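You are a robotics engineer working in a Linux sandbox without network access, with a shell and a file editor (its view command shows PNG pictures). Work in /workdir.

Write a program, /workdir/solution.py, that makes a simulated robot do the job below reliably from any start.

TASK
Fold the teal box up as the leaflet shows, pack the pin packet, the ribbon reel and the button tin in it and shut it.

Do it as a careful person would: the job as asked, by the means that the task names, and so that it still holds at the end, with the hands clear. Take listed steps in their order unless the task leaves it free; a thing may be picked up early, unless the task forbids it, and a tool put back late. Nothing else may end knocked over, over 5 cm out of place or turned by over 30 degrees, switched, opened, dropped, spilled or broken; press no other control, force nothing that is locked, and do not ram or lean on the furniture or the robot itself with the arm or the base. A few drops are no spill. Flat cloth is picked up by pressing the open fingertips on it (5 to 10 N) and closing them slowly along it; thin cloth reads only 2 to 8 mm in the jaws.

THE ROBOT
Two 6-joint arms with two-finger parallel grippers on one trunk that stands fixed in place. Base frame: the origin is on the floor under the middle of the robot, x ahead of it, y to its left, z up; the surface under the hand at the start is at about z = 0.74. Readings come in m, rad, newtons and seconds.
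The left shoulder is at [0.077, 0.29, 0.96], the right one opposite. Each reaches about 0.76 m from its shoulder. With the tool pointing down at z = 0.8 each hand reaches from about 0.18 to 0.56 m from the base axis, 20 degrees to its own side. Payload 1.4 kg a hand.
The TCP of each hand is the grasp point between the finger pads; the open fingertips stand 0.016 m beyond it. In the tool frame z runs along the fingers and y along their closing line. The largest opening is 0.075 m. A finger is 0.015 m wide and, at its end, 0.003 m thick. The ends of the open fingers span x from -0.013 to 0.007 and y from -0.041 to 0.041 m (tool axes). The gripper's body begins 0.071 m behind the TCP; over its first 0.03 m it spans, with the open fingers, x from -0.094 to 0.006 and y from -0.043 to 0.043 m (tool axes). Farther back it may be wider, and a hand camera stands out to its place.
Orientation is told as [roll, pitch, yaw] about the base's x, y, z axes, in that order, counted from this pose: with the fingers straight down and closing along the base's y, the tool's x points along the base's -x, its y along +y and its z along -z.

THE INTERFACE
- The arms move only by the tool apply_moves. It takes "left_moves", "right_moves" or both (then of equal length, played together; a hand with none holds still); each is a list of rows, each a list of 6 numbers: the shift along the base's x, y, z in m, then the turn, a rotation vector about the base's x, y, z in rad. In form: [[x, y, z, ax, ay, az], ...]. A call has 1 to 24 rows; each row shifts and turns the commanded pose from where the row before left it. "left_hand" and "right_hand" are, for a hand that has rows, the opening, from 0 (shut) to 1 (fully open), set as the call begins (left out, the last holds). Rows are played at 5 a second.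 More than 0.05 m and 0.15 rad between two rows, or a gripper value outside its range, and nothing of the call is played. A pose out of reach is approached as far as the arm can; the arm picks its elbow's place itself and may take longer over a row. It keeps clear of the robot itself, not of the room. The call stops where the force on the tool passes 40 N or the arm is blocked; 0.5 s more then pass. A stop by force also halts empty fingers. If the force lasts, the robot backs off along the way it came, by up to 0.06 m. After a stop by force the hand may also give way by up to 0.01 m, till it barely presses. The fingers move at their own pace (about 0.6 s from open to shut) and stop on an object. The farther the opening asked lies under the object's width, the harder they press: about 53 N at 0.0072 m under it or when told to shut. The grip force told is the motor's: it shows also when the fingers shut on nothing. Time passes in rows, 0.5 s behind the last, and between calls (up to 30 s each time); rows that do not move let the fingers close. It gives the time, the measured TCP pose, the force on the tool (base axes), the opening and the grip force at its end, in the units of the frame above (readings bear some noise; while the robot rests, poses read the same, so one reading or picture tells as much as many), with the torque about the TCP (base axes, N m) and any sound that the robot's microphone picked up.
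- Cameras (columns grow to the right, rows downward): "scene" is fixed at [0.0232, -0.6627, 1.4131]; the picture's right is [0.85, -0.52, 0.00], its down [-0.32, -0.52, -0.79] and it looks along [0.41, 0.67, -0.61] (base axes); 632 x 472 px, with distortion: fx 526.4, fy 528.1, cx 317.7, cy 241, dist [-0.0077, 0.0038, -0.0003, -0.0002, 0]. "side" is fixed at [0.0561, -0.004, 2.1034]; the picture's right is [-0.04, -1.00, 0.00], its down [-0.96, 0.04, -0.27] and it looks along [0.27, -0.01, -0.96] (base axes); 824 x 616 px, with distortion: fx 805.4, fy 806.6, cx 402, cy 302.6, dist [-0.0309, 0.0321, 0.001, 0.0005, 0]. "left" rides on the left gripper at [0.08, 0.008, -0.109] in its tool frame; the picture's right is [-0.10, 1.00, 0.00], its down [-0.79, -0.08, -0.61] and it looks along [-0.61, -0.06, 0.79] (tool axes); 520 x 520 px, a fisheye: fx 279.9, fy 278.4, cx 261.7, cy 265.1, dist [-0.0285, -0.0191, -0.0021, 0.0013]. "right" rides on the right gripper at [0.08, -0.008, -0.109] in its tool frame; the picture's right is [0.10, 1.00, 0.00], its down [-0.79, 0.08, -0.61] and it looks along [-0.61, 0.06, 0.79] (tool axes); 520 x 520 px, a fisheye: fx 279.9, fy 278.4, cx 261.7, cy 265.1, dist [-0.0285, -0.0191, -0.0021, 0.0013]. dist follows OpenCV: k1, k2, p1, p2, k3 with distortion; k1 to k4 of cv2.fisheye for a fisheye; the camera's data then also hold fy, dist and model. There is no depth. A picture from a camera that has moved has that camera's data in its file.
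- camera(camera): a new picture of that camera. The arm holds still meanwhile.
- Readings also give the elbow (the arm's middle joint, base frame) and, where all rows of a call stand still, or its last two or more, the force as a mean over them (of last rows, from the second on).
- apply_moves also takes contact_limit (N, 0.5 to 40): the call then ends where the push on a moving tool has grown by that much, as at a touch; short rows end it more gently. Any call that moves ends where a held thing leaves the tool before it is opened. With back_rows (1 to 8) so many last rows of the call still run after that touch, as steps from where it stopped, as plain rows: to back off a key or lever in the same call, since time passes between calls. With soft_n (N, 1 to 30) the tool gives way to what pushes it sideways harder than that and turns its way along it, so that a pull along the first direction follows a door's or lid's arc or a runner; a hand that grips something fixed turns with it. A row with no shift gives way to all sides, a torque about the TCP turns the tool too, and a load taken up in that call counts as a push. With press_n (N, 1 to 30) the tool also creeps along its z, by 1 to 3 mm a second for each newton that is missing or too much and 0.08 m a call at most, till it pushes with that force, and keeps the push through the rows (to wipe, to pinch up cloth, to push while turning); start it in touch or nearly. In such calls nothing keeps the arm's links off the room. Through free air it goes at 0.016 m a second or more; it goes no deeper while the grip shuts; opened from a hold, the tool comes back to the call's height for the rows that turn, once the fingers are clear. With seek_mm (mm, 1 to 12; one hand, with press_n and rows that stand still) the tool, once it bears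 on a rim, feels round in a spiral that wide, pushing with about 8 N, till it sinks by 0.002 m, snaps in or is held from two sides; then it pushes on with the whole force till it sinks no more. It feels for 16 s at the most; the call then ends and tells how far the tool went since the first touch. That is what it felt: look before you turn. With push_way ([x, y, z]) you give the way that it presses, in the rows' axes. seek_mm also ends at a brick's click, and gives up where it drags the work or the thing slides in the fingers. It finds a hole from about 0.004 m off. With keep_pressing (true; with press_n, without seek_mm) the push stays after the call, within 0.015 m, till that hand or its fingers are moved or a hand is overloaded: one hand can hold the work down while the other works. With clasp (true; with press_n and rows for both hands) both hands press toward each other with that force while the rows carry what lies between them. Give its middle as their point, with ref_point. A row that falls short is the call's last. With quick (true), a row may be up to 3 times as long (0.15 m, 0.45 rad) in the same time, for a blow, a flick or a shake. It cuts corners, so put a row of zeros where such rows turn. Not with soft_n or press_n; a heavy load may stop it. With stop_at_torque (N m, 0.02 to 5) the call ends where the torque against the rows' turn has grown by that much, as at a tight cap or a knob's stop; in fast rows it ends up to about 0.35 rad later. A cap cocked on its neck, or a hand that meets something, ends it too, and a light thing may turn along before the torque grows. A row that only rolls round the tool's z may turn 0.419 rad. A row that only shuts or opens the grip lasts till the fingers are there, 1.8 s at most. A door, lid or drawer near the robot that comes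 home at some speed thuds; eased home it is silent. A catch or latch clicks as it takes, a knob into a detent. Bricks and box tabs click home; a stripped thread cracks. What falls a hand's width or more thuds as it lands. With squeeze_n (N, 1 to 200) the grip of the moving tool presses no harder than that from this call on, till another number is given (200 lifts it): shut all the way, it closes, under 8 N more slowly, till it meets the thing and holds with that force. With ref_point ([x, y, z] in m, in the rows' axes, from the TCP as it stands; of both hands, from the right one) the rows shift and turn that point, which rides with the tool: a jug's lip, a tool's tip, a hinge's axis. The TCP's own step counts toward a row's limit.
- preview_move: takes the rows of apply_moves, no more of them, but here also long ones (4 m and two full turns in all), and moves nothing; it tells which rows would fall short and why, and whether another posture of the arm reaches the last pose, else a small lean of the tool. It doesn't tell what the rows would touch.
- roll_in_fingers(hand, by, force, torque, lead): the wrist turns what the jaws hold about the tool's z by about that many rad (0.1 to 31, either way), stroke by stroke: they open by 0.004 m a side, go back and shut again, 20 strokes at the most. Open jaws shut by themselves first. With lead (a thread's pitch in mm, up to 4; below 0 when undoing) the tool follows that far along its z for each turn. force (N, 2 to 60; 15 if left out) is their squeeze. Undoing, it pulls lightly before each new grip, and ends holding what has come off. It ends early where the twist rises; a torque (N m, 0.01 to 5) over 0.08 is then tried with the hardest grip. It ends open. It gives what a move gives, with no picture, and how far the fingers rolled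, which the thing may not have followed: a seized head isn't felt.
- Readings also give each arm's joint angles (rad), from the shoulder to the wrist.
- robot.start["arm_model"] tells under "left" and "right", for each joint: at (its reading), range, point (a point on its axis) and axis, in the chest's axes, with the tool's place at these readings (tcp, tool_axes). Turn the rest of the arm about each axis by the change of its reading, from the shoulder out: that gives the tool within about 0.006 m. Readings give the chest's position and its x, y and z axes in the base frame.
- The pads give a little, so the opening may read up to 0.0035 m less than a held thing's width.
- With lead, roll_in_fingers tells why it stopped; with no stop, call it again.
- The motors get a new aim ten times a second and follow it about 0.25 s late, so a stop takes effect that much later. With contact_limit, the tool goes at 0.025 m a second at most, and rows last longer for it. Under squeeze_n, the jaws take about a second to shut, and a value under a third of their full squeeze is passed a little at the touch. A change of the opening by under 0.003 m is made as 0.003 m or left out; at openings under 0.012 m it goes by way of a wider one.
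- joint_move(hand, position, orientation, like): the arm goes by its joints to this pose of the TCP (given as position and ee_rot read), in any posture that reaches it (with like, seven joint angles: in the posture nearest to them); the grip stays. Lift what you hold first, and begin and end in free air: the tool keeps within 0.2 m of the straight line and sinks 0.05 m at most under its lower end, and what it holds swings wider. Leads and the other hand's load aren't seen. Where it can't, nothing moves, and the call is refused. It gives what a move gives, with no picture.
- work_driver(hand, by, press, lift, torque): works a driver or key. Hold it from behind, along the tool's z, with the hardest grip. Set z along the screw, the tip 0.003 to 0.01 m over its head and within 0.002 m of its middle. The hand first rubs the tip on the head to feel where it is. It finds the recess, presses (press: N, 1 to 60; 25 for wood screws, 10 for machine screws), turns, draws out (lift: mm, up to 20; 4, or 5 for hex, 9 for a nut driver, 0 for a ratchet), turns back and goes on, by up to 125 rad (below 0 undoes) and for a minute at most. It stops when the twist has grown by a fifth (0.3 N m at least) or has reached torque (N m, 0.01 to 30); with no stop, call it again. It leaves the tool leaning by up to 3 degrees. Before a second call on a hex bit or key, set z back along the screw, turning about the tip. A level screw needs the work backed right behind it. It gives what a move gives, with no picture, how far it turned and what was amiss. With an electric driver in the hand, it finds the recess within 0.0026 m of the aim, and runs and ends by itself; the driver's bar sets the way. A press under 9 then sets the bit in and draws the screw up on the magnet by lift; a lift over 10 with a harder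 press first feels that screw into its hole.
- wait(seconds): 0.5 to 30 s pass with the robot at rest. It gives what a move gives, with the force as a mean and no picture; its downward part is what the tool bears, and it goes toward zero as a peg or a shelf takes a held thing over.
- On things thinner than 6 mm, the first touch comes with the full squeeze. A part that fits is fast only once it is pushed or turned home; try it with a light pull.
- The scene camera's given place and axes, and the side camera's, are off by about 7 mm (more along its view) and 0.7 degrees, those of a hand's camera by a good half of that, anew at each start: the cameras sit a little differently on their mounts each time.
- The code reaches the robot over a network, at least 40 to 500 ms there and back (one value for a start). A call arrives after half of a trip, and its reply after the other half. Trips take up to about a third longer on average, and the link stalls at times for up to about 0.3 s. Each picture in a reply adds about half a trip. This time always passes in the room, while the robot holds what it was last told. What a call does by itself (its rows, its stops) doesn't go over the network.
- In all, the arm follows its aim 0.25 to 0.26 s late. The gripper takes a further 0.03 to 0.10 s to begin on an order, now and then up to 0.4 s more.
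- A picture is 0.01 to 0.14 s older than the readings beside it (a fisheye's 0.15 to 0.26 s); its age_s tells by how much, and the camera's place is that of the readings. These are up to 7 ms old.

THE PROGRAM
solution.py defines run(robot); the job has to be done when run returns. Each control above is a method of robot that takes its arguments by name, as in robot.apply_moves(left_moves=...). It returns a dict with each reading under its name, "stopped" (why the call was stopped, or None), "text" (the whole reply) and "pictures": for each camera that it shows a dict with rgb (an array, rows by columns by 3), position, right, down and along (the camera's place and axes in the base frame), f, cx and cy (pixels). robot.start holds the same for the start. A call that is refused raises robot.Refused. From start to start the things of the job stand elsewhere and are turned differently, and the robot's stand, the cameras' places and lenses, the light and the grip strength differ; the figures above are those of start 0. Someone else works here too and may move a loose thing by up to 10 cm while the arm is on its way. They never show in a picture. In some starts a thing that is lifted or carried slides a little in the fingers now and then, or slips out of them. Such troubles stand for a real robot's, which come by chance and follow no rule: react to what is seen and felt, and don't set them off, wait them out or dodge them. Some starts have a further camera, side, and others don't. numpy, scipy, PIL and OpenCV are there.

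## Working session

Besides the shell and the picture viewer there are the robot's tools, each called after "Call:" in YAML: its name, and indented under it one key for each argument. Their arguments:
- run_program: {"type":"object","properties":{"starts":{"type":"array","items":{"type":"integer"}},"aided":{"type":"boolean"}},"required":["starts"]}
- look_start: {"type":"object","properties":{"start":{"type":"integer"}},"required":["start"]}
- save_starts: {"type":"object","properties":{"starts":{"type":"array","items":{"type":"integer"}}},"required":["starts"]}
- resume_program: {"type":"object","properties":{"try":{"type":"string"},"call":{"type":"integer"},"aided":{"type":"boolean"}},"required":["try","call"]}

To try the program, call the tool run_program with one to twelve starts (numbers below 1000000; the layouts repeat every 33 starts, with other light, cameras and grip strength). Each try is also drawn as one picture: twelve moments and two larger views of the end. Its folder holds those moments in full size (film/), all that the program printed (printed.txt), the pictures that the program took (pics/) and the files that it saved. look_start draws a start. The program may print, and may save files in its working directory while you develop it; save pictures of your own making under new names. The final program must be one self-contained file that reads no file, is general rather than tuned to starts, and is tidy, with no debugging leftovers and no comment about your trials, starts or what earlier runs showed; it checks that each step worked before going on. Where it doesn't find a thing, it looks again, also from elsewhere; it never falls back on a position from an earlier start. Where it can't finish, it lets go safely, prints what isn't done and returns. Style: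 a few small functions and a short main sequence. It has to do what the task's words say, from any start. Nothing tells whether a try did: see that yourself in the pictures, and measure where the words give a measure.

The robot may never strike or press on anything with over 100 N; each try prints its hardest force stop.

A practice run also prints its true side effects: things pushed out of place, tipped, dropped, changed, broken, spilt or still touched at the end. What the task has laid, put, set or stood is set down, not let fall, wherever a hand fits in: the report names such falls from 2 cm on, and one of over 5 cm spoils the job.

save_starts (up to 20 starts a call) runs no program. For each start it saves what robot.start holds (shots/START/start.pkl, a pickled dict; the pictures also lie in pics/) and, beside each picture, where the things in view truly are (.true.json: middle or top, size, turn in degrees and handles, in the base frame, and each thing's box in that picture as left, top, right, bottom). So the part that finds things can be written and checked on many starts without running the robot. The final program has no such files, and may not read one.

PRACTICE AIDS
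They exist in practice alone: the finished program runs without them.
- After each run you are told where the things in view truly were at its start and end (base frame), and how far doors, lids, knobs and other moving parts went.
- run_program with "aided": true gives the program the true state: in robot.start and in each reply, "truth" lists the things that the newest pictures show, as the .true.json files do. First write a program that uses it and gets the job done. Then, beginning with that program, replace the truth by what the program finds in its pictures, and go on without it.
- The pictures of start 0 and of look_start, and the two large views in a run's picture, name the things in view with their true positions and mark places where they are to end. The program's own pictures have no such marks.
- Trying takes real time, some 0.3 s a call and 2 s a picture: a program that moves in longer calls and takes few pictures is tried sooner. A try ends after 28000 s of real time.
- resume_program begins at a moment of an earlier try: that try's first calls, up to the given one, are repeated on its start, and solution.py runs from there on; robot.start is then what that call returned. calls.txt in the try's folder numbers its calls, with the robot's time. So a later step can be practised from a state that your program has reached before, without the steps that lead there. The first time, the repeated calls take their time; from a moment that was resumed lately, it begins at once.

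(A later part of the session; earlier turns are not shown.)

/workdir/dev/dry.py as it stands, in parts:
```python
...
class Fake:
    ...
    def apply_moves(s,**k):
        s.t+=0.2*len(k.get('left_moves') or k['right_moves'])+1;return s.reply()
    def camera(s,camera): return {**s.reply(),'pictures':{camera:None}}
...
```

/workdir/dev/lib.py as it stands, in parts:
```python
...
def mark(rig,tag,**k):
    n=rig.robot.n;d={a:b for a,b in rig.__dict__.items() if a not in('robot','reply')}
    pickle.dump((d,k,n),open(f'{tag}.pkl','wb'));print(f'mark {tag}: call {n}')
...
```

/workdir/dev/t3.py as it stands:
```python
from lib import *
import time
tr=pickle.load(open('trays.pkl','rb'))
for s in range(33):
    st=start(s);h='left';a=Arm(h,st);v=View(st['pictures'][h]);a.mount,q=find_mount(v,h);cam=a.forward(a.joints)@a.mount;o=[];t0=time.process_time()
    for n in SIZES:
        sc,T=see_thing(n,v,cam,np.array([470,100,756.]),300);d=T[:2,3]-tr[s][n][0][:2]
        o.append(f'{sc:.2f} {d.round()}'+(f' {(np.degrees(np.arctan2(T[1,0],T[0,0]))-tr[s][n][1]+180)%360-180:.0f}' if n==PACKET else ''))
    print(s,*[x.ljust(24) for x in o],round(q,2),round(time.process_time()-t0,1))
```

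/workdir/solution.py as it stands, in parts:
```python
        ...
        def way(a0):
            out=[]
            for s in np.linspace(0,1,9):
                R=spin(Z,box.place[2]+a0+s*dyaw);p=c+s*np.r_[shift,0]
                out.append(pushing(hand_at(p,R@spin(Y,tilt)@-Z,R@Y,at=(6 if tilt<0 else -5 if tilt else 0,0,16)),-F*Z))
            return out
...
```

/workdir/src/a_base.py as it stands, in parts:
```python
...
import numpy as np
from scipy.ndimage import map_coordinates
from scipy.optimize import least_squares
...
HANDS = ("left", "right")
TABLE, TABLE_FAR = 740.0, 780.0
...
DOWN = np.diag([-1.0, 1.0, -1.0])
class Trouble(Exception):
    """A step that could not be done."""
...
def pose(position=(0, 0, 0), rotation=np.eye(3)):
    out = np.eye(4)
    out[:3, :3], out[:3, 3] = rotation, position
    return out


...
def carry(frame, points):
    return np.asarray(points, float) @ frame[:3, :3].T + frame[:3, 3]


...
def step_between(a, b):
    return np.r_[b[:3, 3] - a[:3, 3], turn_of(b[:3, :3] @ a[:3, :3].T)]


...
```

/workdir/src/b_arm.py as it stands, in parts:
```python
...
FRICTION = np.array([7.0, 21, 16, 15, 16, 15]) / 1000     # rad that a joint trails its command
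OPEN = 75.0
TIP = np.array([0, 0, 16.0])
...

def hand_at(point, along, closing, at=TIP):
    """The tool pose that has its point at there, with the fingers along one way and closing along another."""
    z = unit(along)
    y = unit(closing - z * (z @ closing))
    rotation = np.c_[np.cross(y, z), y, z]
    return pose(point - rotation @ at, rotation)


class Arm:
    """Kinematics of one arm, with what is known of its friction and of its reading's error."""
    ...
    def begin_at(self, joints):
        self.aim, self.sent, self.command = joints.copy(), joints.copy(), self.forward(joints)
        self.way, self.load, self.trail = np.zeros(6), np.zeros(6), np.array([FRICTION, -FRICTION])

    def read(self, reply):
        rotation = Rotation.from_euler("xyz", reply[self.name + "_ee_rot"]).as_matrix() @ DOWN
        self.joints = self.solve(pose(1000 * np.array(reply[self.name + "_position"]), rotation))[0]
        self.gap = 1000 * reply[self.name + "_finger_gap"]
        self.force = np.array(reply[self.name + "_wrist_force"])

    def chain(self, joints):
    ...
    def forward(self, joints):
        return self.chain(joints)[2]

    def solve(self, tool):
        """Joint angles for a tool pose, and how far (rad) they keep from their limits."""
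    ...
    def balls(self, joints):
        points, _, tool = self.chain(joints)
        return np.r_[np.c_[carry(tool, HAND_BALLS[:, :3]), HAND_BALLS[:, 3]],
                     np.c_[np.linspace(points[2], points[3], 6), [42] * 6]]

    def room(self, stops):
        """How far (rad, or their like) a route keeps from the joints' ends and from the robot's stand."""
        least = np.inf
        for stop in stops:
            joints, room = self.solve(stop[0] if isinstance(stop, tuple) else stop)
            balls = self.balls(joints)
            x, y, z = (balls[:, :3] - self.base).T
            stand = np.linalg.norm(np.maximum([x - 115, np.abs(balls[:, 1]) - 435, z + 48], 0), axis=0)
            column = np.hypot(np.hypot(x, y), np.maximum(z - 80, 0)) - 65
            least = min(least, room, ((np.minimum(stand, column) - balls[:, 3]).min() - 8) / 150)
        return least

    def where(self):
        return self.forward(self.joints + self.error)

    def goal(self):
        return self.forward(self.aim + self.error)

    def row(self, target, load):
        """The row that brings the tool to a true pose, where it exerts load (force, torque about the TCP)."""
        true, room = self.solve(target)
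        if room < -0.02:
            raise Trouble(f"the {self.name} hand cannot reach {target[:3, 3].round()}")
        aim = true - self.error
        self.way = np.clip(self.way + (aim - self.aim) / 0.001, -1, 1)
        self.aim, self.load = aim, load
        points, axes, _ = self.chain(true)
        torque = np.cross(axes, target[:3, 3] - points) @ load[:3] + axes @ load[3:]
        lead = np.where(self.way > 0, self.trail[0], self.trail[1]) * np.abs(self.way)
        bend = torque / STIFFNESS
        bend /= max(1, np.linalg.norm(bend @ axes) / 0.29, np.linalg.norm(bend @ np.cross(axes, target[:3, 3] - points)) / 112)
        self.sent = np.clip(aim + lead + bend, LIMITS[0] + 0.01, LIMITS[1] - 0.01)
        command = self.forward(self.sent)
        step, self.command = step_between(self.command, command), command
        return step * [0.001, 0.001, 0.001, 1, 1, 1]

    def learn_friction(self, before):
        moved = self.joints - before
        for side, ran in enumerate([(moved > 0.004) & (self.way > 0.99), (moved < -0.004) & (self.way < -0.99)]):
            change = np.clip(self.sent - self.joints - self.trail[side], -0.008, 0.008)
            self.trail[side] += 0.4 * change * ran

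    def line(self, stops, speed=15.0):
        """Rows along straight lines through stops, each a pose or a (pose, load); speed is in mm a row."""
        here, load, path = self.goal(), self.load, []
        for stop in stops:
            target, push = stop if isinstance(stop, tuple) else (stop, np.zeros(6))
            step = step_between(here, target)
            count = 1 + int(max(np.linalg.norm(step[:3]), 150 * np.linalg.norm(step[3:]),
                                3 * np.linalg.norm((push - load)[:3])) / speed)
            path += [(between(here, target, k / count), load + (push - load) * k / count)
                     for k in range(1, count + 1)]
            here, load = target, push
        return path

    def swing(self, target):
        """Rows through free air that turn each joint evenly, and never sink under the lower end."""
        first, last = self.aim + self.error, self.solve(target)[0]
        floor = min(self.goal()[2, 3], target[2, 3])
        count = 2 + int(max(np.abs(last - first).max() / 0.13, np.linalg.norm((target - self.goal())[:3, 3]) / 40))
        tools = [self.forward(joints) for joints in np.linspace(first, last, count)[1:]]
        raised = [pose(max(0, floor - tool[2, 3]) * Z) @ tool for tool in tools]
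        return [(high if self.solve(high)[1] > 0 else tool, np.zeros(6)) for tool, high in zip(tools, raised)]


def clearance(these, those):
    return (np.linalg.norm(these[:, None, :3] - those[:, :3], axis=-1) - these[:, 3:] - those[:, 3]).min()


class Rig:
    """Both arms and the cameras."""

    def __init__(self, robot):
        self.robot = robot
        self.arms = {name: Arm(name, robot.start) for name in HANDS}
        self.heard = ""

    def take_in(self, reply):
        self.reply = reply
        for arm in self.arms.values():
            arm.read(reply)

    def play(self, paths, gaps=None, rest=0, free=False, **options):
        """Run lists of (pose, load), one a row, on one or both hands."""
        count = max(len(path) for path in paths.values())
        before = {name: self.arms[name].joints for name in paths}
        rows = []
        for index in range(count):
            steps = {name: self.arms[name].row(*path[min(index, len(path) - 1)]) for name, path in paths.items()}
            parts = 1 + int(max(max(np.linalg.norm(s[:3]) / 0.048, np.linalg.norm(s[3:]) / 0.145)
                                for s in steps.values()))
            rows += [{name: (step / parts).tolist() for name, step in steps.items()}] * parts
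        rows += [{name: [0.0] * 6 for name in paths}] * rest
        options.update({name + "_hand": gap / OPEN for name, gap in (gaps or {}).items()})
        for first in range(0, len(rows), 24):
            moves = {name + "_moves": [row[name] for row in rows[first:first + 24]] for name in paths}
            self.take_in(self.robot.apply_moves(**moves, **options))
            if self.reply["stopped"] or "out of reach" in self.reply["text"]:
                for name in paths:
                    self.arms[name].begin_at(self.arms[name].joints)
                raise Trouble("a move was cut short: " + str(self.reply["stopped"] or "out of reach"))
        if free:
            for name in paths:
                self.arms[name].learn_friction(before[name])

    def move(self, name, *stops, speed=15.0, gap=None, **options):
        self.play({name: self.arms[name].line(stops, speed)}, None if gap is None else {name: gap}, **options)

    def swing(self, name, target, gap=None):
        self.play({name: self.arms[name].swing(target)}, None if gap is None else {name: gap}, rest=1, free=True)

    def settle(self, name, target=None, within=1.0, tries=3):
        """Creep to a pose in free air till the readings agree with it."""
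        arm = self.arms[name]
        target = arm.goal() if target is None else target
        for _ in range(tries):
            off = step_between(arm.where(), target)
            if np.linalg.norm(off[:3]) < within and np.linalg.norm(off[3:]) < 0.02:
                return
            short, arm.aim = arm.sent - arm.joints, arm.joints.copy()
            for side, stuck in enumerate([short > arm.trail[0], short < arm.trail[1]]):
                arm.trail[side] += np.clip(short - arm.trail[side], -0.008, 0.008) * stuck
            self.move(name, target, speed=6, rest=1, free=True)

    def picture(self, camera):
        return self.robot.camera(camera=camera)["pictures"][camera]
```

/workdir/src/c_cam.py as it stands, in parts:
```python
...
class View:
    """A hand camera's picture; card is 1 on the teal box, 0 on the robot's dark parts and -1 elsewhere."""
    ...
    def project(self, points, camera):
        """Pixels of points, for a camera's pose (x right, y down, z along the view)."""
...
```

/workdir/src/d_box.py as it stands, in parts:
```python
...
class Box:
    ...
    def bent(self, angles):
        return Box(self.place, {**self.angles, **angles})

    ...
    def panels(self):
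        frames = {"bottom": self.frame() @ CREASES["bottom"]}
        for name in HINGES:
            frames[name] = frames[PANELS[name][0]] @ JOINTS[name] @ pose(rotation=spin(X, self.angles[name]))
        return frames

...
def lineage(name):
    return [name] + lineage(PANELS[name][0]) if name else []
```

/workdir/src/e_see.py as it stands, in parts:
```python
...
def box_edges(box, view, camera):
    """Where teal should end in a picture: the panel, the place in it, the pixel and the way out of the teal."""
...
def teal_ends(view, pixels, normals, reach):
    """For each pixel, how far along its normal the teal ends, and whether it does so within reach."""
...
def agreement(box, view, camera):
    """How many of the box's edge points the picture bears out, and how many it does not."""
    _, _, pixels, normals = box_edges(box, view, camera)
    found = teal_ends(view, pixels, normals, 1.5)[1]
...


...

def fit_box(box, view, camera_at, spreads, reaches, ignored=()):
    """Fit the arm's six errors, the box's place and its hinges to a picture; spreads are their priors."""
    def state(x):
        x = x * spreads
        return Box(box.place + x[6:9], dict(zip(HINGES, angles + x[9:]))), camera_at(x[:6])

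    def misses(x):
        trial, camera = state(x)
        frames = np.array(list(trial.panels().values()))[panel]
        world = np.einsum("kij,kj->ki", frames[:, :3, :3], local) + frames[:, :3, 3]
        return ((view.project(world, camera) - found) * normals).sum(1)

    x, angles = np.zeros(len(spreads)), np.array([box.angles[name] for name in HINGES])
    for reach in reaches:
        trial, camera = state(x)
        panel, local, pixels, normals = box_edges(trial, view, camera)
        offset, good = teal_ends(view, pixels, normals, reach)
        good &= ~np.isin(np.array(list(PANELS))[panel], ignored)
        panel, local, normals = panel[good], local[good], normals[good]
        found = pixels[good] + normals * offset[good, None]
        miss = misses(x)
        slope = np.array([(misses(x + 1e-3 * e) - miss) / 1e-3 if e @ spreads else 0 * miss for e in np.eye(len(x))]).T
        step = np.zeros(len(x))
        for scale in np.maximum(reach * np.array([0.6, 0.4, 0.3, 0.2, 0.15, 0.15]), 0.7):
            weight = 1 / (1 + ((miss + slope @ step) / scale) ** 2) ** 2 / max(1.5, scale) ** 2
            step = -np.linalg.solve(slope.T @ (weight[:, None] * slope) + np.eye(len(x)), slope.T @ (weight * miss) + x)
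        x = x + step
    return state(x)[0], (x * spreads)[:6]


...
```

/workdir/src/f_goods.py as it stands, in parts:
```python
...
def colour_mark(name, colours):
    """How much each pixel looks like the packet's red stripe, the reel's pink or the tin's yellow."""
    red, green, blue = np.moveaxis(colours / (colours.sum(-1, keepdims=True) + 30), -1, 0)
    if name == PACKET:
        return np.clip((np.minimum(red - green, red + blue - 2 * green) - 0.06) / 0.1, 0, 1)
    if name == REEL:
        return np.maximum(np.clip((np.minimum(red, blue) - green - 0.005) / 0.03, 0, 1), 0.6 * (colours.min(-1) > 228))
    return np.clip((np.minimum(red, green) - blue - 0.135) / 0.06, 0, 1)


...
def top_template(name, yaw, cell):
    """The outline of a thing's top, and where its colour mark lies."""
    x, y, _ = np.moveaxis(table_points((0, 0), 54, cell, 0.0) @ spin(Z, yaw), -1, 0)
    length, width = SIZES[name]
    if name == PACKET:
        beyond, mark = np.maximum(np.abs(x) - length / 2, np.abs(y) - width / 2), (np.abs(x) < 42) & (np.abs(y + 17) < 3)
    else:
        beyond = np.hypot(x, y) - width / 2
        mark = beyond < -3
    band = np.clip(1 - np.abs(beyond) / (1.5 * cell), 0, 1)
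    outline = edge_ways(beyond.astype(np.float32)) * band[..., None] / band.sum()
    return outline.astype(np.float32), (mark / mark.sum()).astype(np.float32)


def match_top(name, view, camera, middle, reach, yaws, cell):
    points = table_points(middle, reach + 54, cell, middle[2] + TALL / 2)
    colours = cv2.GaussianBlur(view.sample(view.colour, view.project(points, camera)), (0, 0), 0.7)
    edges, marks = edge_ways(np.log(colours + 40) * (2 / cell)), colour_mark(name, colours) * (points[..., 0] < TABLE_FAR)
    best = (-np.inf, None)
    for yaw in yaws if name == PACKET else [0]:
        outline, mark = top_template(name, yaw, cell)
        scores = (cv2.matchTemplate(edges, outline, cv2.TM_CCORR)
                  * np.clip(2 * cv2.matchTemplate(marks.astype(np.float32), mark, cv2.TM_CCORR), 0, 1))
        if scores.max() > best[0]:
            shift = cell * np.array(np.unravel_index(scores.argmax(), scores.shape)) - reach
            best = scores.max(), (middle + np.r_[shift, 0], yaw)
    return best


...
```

```bash
cd /workdir; python3 - <<'E'
s=open('src/e_see.py').read()
s=s[:s.index('def fit_box(')]+'''def state_of(error, box):
    return np.r_[error, box.place, [box.angles[name] for name in HINGES]]


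def box_of(state):
    return Box(state[6:9], dict(zip(HINGES, state[9:])))


def fit_state(state, prior, spreads, view, camera_at, reaches, ignored=()):
    """Fit the arm's errors, the box's place and its hinges to a picture; also gives what the picture alone says."""
    def misses(trial):
        frames = np.array(list(box_of(trial).panels().values()))[panel]
        world = np.einsum("kij,kj->ki", frames[:, :3, :3], local) + frames[:, :3, 3]
        return ((view.project(world, camera_at(trial[:6])) - found) * normals).sum(1)

    for reach in reaches:
        panel, local, pixels, normals = box_edges(box_of(state), view, camera_at(state[:6]))
        offset, good = teal_ends(view, pixels, normals, reach)
        good &= ~np.isin(np.array(list(PANELS))[panel], ignored)
        panel, local, normals = panel[good], local[good], normals[good]
        found = pixels[good] + normals * offset[good, None]
        miss = misses(state)
        slope = np.array([(misses(state + 1e-4 * e) - miss) / 1e-4 if e @ spreads else 0 * miss
                          for e in np.eye(len(state))]).T
        miss, trial = miss + slope @ (prior - state), state
        for scale in np.maximum(reach * np.array([0.6, 0.4, 0.3, 0.2, 0.15, 0.15]), 0.7):
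            weight = 1 / (1 + ((miss + slope @ (trial - prior)) / scale) ** 2) ** 2 / max(1.5, scale) ** 2
            stiffness, pull = slope.T @ (weight[:, None] * slope), -slope.T @ (weight * miss)
            trial = prior + spreads ** 2 * np.linalg.solve(np.eye(len(state)) + stiffness * spreads ** 2, pull)
        state = trial
    return state, stiffness, pull + stiffness @ prior


def see_box(box, view, camera_at, error, error_spread, guesses):
    """Match the box to a picture; guesses are the folds that it may have now."""
    unsure = [name for name in HINGES if any(name in guess for guess in guesses)]
    ignored = [name for name in HINGES if set(lineage(name)) & set(unsure)]
    prior, spreads = state_of(error, box), np.r_[error_spread, 30, 30, 10, [0] * len(HINGES)]
    state = fit_state(prior, prior, spreads, view, camera_at, (24, 14, 8, 5, 3), ignored)[0]
    if guesses:
        trials = [box_of(state).bent(guess) for guess in guesses]
        best = max(trials, key=lambda trial: agreement(trial, view, camera_at(state[:6])) @ [1, -1])
        state[9:] = prior[9:] = state_of(error, best)[9:]
    spreads[9:] = [6 if name in unsure else 2.5 * (box.angles[name] > 4) for name in HINGES]
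    state, stiffness, pull = fit_state(state, prior, spreads, view, camera_at, (5, 3, 2, 2))
    agreed, refuted = agreement(box_of(state), view, camera_at(state[:6]))
    return agreed / (agreed + refuted + 15), prior[9:], spreads[9:], stiffness, pull
'''
open('src/e_see.py','w').write(s)
s=open('src/f_goods.py').read()
s=s.replace('''        mark = beyond < -3
''','''        mark = (beyond < -3) - 0.5 * (np.abs(beyond - 14) < 3)
''').replace("(mark / mark.sum())","(mark / (mark > 0).sum())").replace("blue - 0.135) / 0.06","blue - 0.125) / 0.05").replace("np.clip(2 * cv2.match","np.clip(2.5 * cv2.match")
open('src/f_goods.py','w').write(s)
s=open('src/a_base.py').read()
s=s.replace("from scipy.ndimage","from scipy.linalg import block_diag\nfrom scipy.ndimage")
s+='''

def distance(a, b):
    """How far apart two poses are, in mm; a turn counts as it moves a point 150 mm out."""
    step = step_between(a, b)
    return max(np.linalg.norm(step[:3]), 150 * np.linalg.norm(step[3:]))


def raised(tool, height):
    return pose(height * Z) @ tool


def drawn_back(tool, length):
    return tool @ pose(-length * Z)


def sin(degrees):
    return np.sin(np.radians(degrees))


def cos(degrees):
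    return np.cos(np.radians(degrees))


def heading(vector):
    return np.degrees(np.arctan2(vector[1], vector[0]))
'''
open('src/a_base.py','w').write(s)
s=open('src/b_arm.py').read()
s=s.replace('''    def room(self, stops):
        """How far (rad, or their like) a route keeps from the joints' ends and from the robot's stand."""
        least = np.inf
        for stop in stops:
            joints, room = self.solve(stop[0] if isinstance(stop, tuple) else stop)
''','''    def room(self, stops, obstacles):
        """How far (rad, or their like) a route keeps from the joints' ends, the robot's stand and some balls."""
        least = np.inf
        for stop in stops:
            joints, room = self.solve(split(stop)[0])
''').replace('''            least = min(least, room, ((np.minimum(stand, column) - balls[:, 3]).min() - 8) / 150)
''','''            least = min(least, room, ((np.minimum(stand, column) - balls[:, 3]).min() - 8) / 150,
                        clearance(balls, obstacles) / 150)
''').replace('''def hand_at(''','''def split(stop):
    return stop if isinstance(stop, tuple) else (stop, np.zeros(6))


def clearance(these, those):
    return (np.linalg.norm(these[:, None, :3] - those[:, :3], axis=-1) - these[:, 3:] - those[:, 3]).min()


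def hand_at(''').replace('''            target, push = stop if isinstance(stop, tuple) else (stop, np.zeros(6))
            step = step_between(here, target)
            count = 1 + int(max(np.linalg.norm(step[:3]), 150 * np.linalg.norm(step[3:]),
                                3 * np.linalg.norm((push - load)[:3])) / speed)
''','''            target, push = split(stop)
            count = 1 + int(max(distance(here, target), 3 * np.linalg.norm((push - load)[:3])) / speed)
''').replace('''        raised = [pose(max(0, floor - tool[2, 3]) * Z) @ tool for tool in tools]
        return [(high if self.solve(high)[1] > 0 else tool, np.zeros(6)) for tool, high in zip(tools, raised)]
''','''        highs = [raised(tool, max(0, floor - tool[2, 3])) for tool in tools]
        return [split(high if self.solve(high)[1] > 0 else tool) for tool, high in zip(tools, highs)]
''')
s=s[:s.rindex('def clearance(')]+'''class Rig:
    """Both arms and their cameras."""

    def __init__(self, robot):
        self.robot, self.reply = robot, robot.start
        self.arms = {name: Arm(name, robot.start) for name in HANDS}

    def take_in(self, reply):
        self.reply = reply
        for arm in self.arms.values():
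            arm.read(reply)

    def play(self, hand, path, gap=None, rest=0, free=False, **options):
        """Run a list of (pose, load), one a row; free tells that the hand touches nothing on the way."""
        arm, rows = self.arms[hand], []
        if min(arm.solve(tool)[1] for tool, _ in path) < -0.03:
            raise Trouble(f"a pose is out of the {hand} hand's reach")
        for tool, load in path:
            step = arm.row(tool, load)
            parts = 1 + int(max(np.linalg.norm(step[:3]) / 0.048, np.linalg.norm(step[3:]) / 0.145))
            rows += [(step / parts).tolist()] * parts
        rows += [[0.0] * 6] * rest
        if gap is not None:
            options[hand + "_hand"] = float(np.clip(gap / OPEN, 0, 1))
        before = arm.joints
        for first in range(0, len(rows), 24):
            self.take_in(self.robot.apply_moves(**{hand + "_moves": rows[first:first + 24]}, **options))
            if self.reply["stopped"] or "out of reach" in self.reply["text"]:
                arm.begin_at(arm.joints)
                arm.adrift = True
                raise Trouble("a move was cut short: " + str(self.reply["stopped"] or "out of reach"))
        if free:
            arm.learn_friction(before)

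    def move(self, hand, *stops, speed=15.0, **options):
        self.play(hand, self.arms[hand].line(stops, speed), **options)

    def grip(self, hand, gap, squeeze=200, rest=0):
        """Work the fingers where the hand is, and tell how far they stay apart."""
        arm = self.arms[hand]
        self.play(hand, [(arm.goal(), arm.load)], gap, rest, squeeze_n=squeeze)
        return arm.gap

    def wait(self, seconds):
        self.take_in(self.robot.wait(seconds=seconds))

    def travel(self, hand, target, over=65, **options):
        """Go through free air to a pose, with the fingertips at least so high over the table on the way."""
        arm = self.arms[hand]
        start, end = (raised(tool, max(0, TABLE + over - carry(tool, TIP)[2])) for tool in (arm.goal(), target))
        if distance(arm.goal(), target) > 35:
            if distance(arm.goal(), start) > 8:
                self.move(hand, start, speed=25)
            self.play(hand, arm.swing(end), rest=1, free=True, **options)
        if distance(arm.goal(), target) > 0.1:
            self.move(hand, target, rest=1, free=True, **options)
        self.settle(hand)

    def settle(self, hand, within=2.0):
        """Creep in free air till the readings agree with the goal."""
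        arm = self.arms[hand]
        target = arm.goal()
        if arm.adrift:
            self.realign(hand)
        for _ in range(3):
            if distance(arm.where(), target) < within:
                return
            short, arm.aim = arm.sent - arm.joints, arm.joints.copy()
            for side, stuck in enumerate([short > arm.trail[0], short < arm.trail[1]]):
                arm.trail[side] += np.clip(short - arm.trail[side], -0.008, 0.008) * stuck
            self.move(hand, target, speed=6, rest=1, free=True)

    def realign(self, hand):
        """After a stop the robot's command is not known exactly: set it anew."""
        arm = self.arms[hand]
        tool = arm.forward(arm.aim)
        angles = Rotation.from_matrix(tool[:3, :3] @ DOWN).as_euler("xyz")
        try:
            reply = self.robot.joint_move(hand=hand, position=(tool[:3, 3] / 1000).tolist(), orientation=angles.tolist())
        except self.robot.Refused:
            return
        self.take_in(reply)
        arm.begin_at(arm.aim)

    def view(self, hand):
        self.take_in(self.robot.camera(camera=hand))
        return View(self.reply["pictures"][hand])
'''
s=s.replace('''        true, room = self.solve(target)
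        if room < -0.02:
            raise Trouble(f"the {self.name} hand cannot reach {target[:3, 3].round()}")
''','''        true = self.solve(target)[0]
''').replace("np.zeros(6), np.zeros(6), np.array([FRICTION, -FRICTION])\n","np.zeros(6), np.zeros(6), np.array([FRICTION, -FRICTION])\n        self.adrift = False\n")
s=s.replace('''        self.force = np.array(reply[self.name + "_wrist_force"])\n''','''        self.force = np.array(reply[self.name + "_wrist_force"])\n''')
open('src/b_arm.py','w').write(s)
E
python3 - <<'E'
import pickle
st=pickle.load(open('/workdir/shots/0/start.pkl','rb'));print(st.keys());print(st['text'][:300])
E
grep -rah "click\|heard\|sound" runs/04*/printed.txt | head -5; cd dev; python3 t3.py | sed -n '1p;6p;15,16p;26p'
```

```text
dict_keys(['stopped', 'text', 't', 'left_position', 'left_ee_rot', 'left_wrist_force', 'left_torque', 'left_finger_gap', 'left_grasp_force', 'left_joint angles', 'left_elbow', 'right_position', 'right_ee_rot', 'right_wrist_force', 'right_torque', 'right_finger_gap', 'right_grasp_force', 'right_joint angles', 'right_elbow', 'chest position', 'chest axes', 'pictures', 'arm_model'])
t: 0.0
left_position: [0.3062, 0.1291, 0.9826]
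left_ee_rot: [-0.016, -0.004, -0.017]
left_wrist_force: [0.5, -0.1, 0.9]
left_torque: [0.01, 0.0, 0.02]
left_finger_gap: 0.075
left_grasp_force: 0.1
left_joint angles: [0.529, 0.239, 0.0, 1.546, 1.347, 1.56, 0.511]
left_elbow: [0.131, 0.2582, 1.217]
rig
[163] heard: click, click
0 0.88 [  2. -20.] -3      0.93 [  2. -21.]         0.95 [  0. -23.]         0.24 3.9
5 0.12 [-48.  34.] -56     0.22 [-42. -88.]         0.41 [-134.  129.]       0.21 1.7
14 0.86 [ -4. -15.] -1      0.96 [ -4. -13.]         0.56 [ -6. -11.]         0.29 1.8
15 0.92 [ 0. -5.] -3        0.97 [ 0. -8.]           0.66 [ -1. -10.]         0.2 1.8
25 0.00 [-550. -145.] 165   0.00 [-33.  77.]         0.42 [-114.  205.]       0.17 1.7
```

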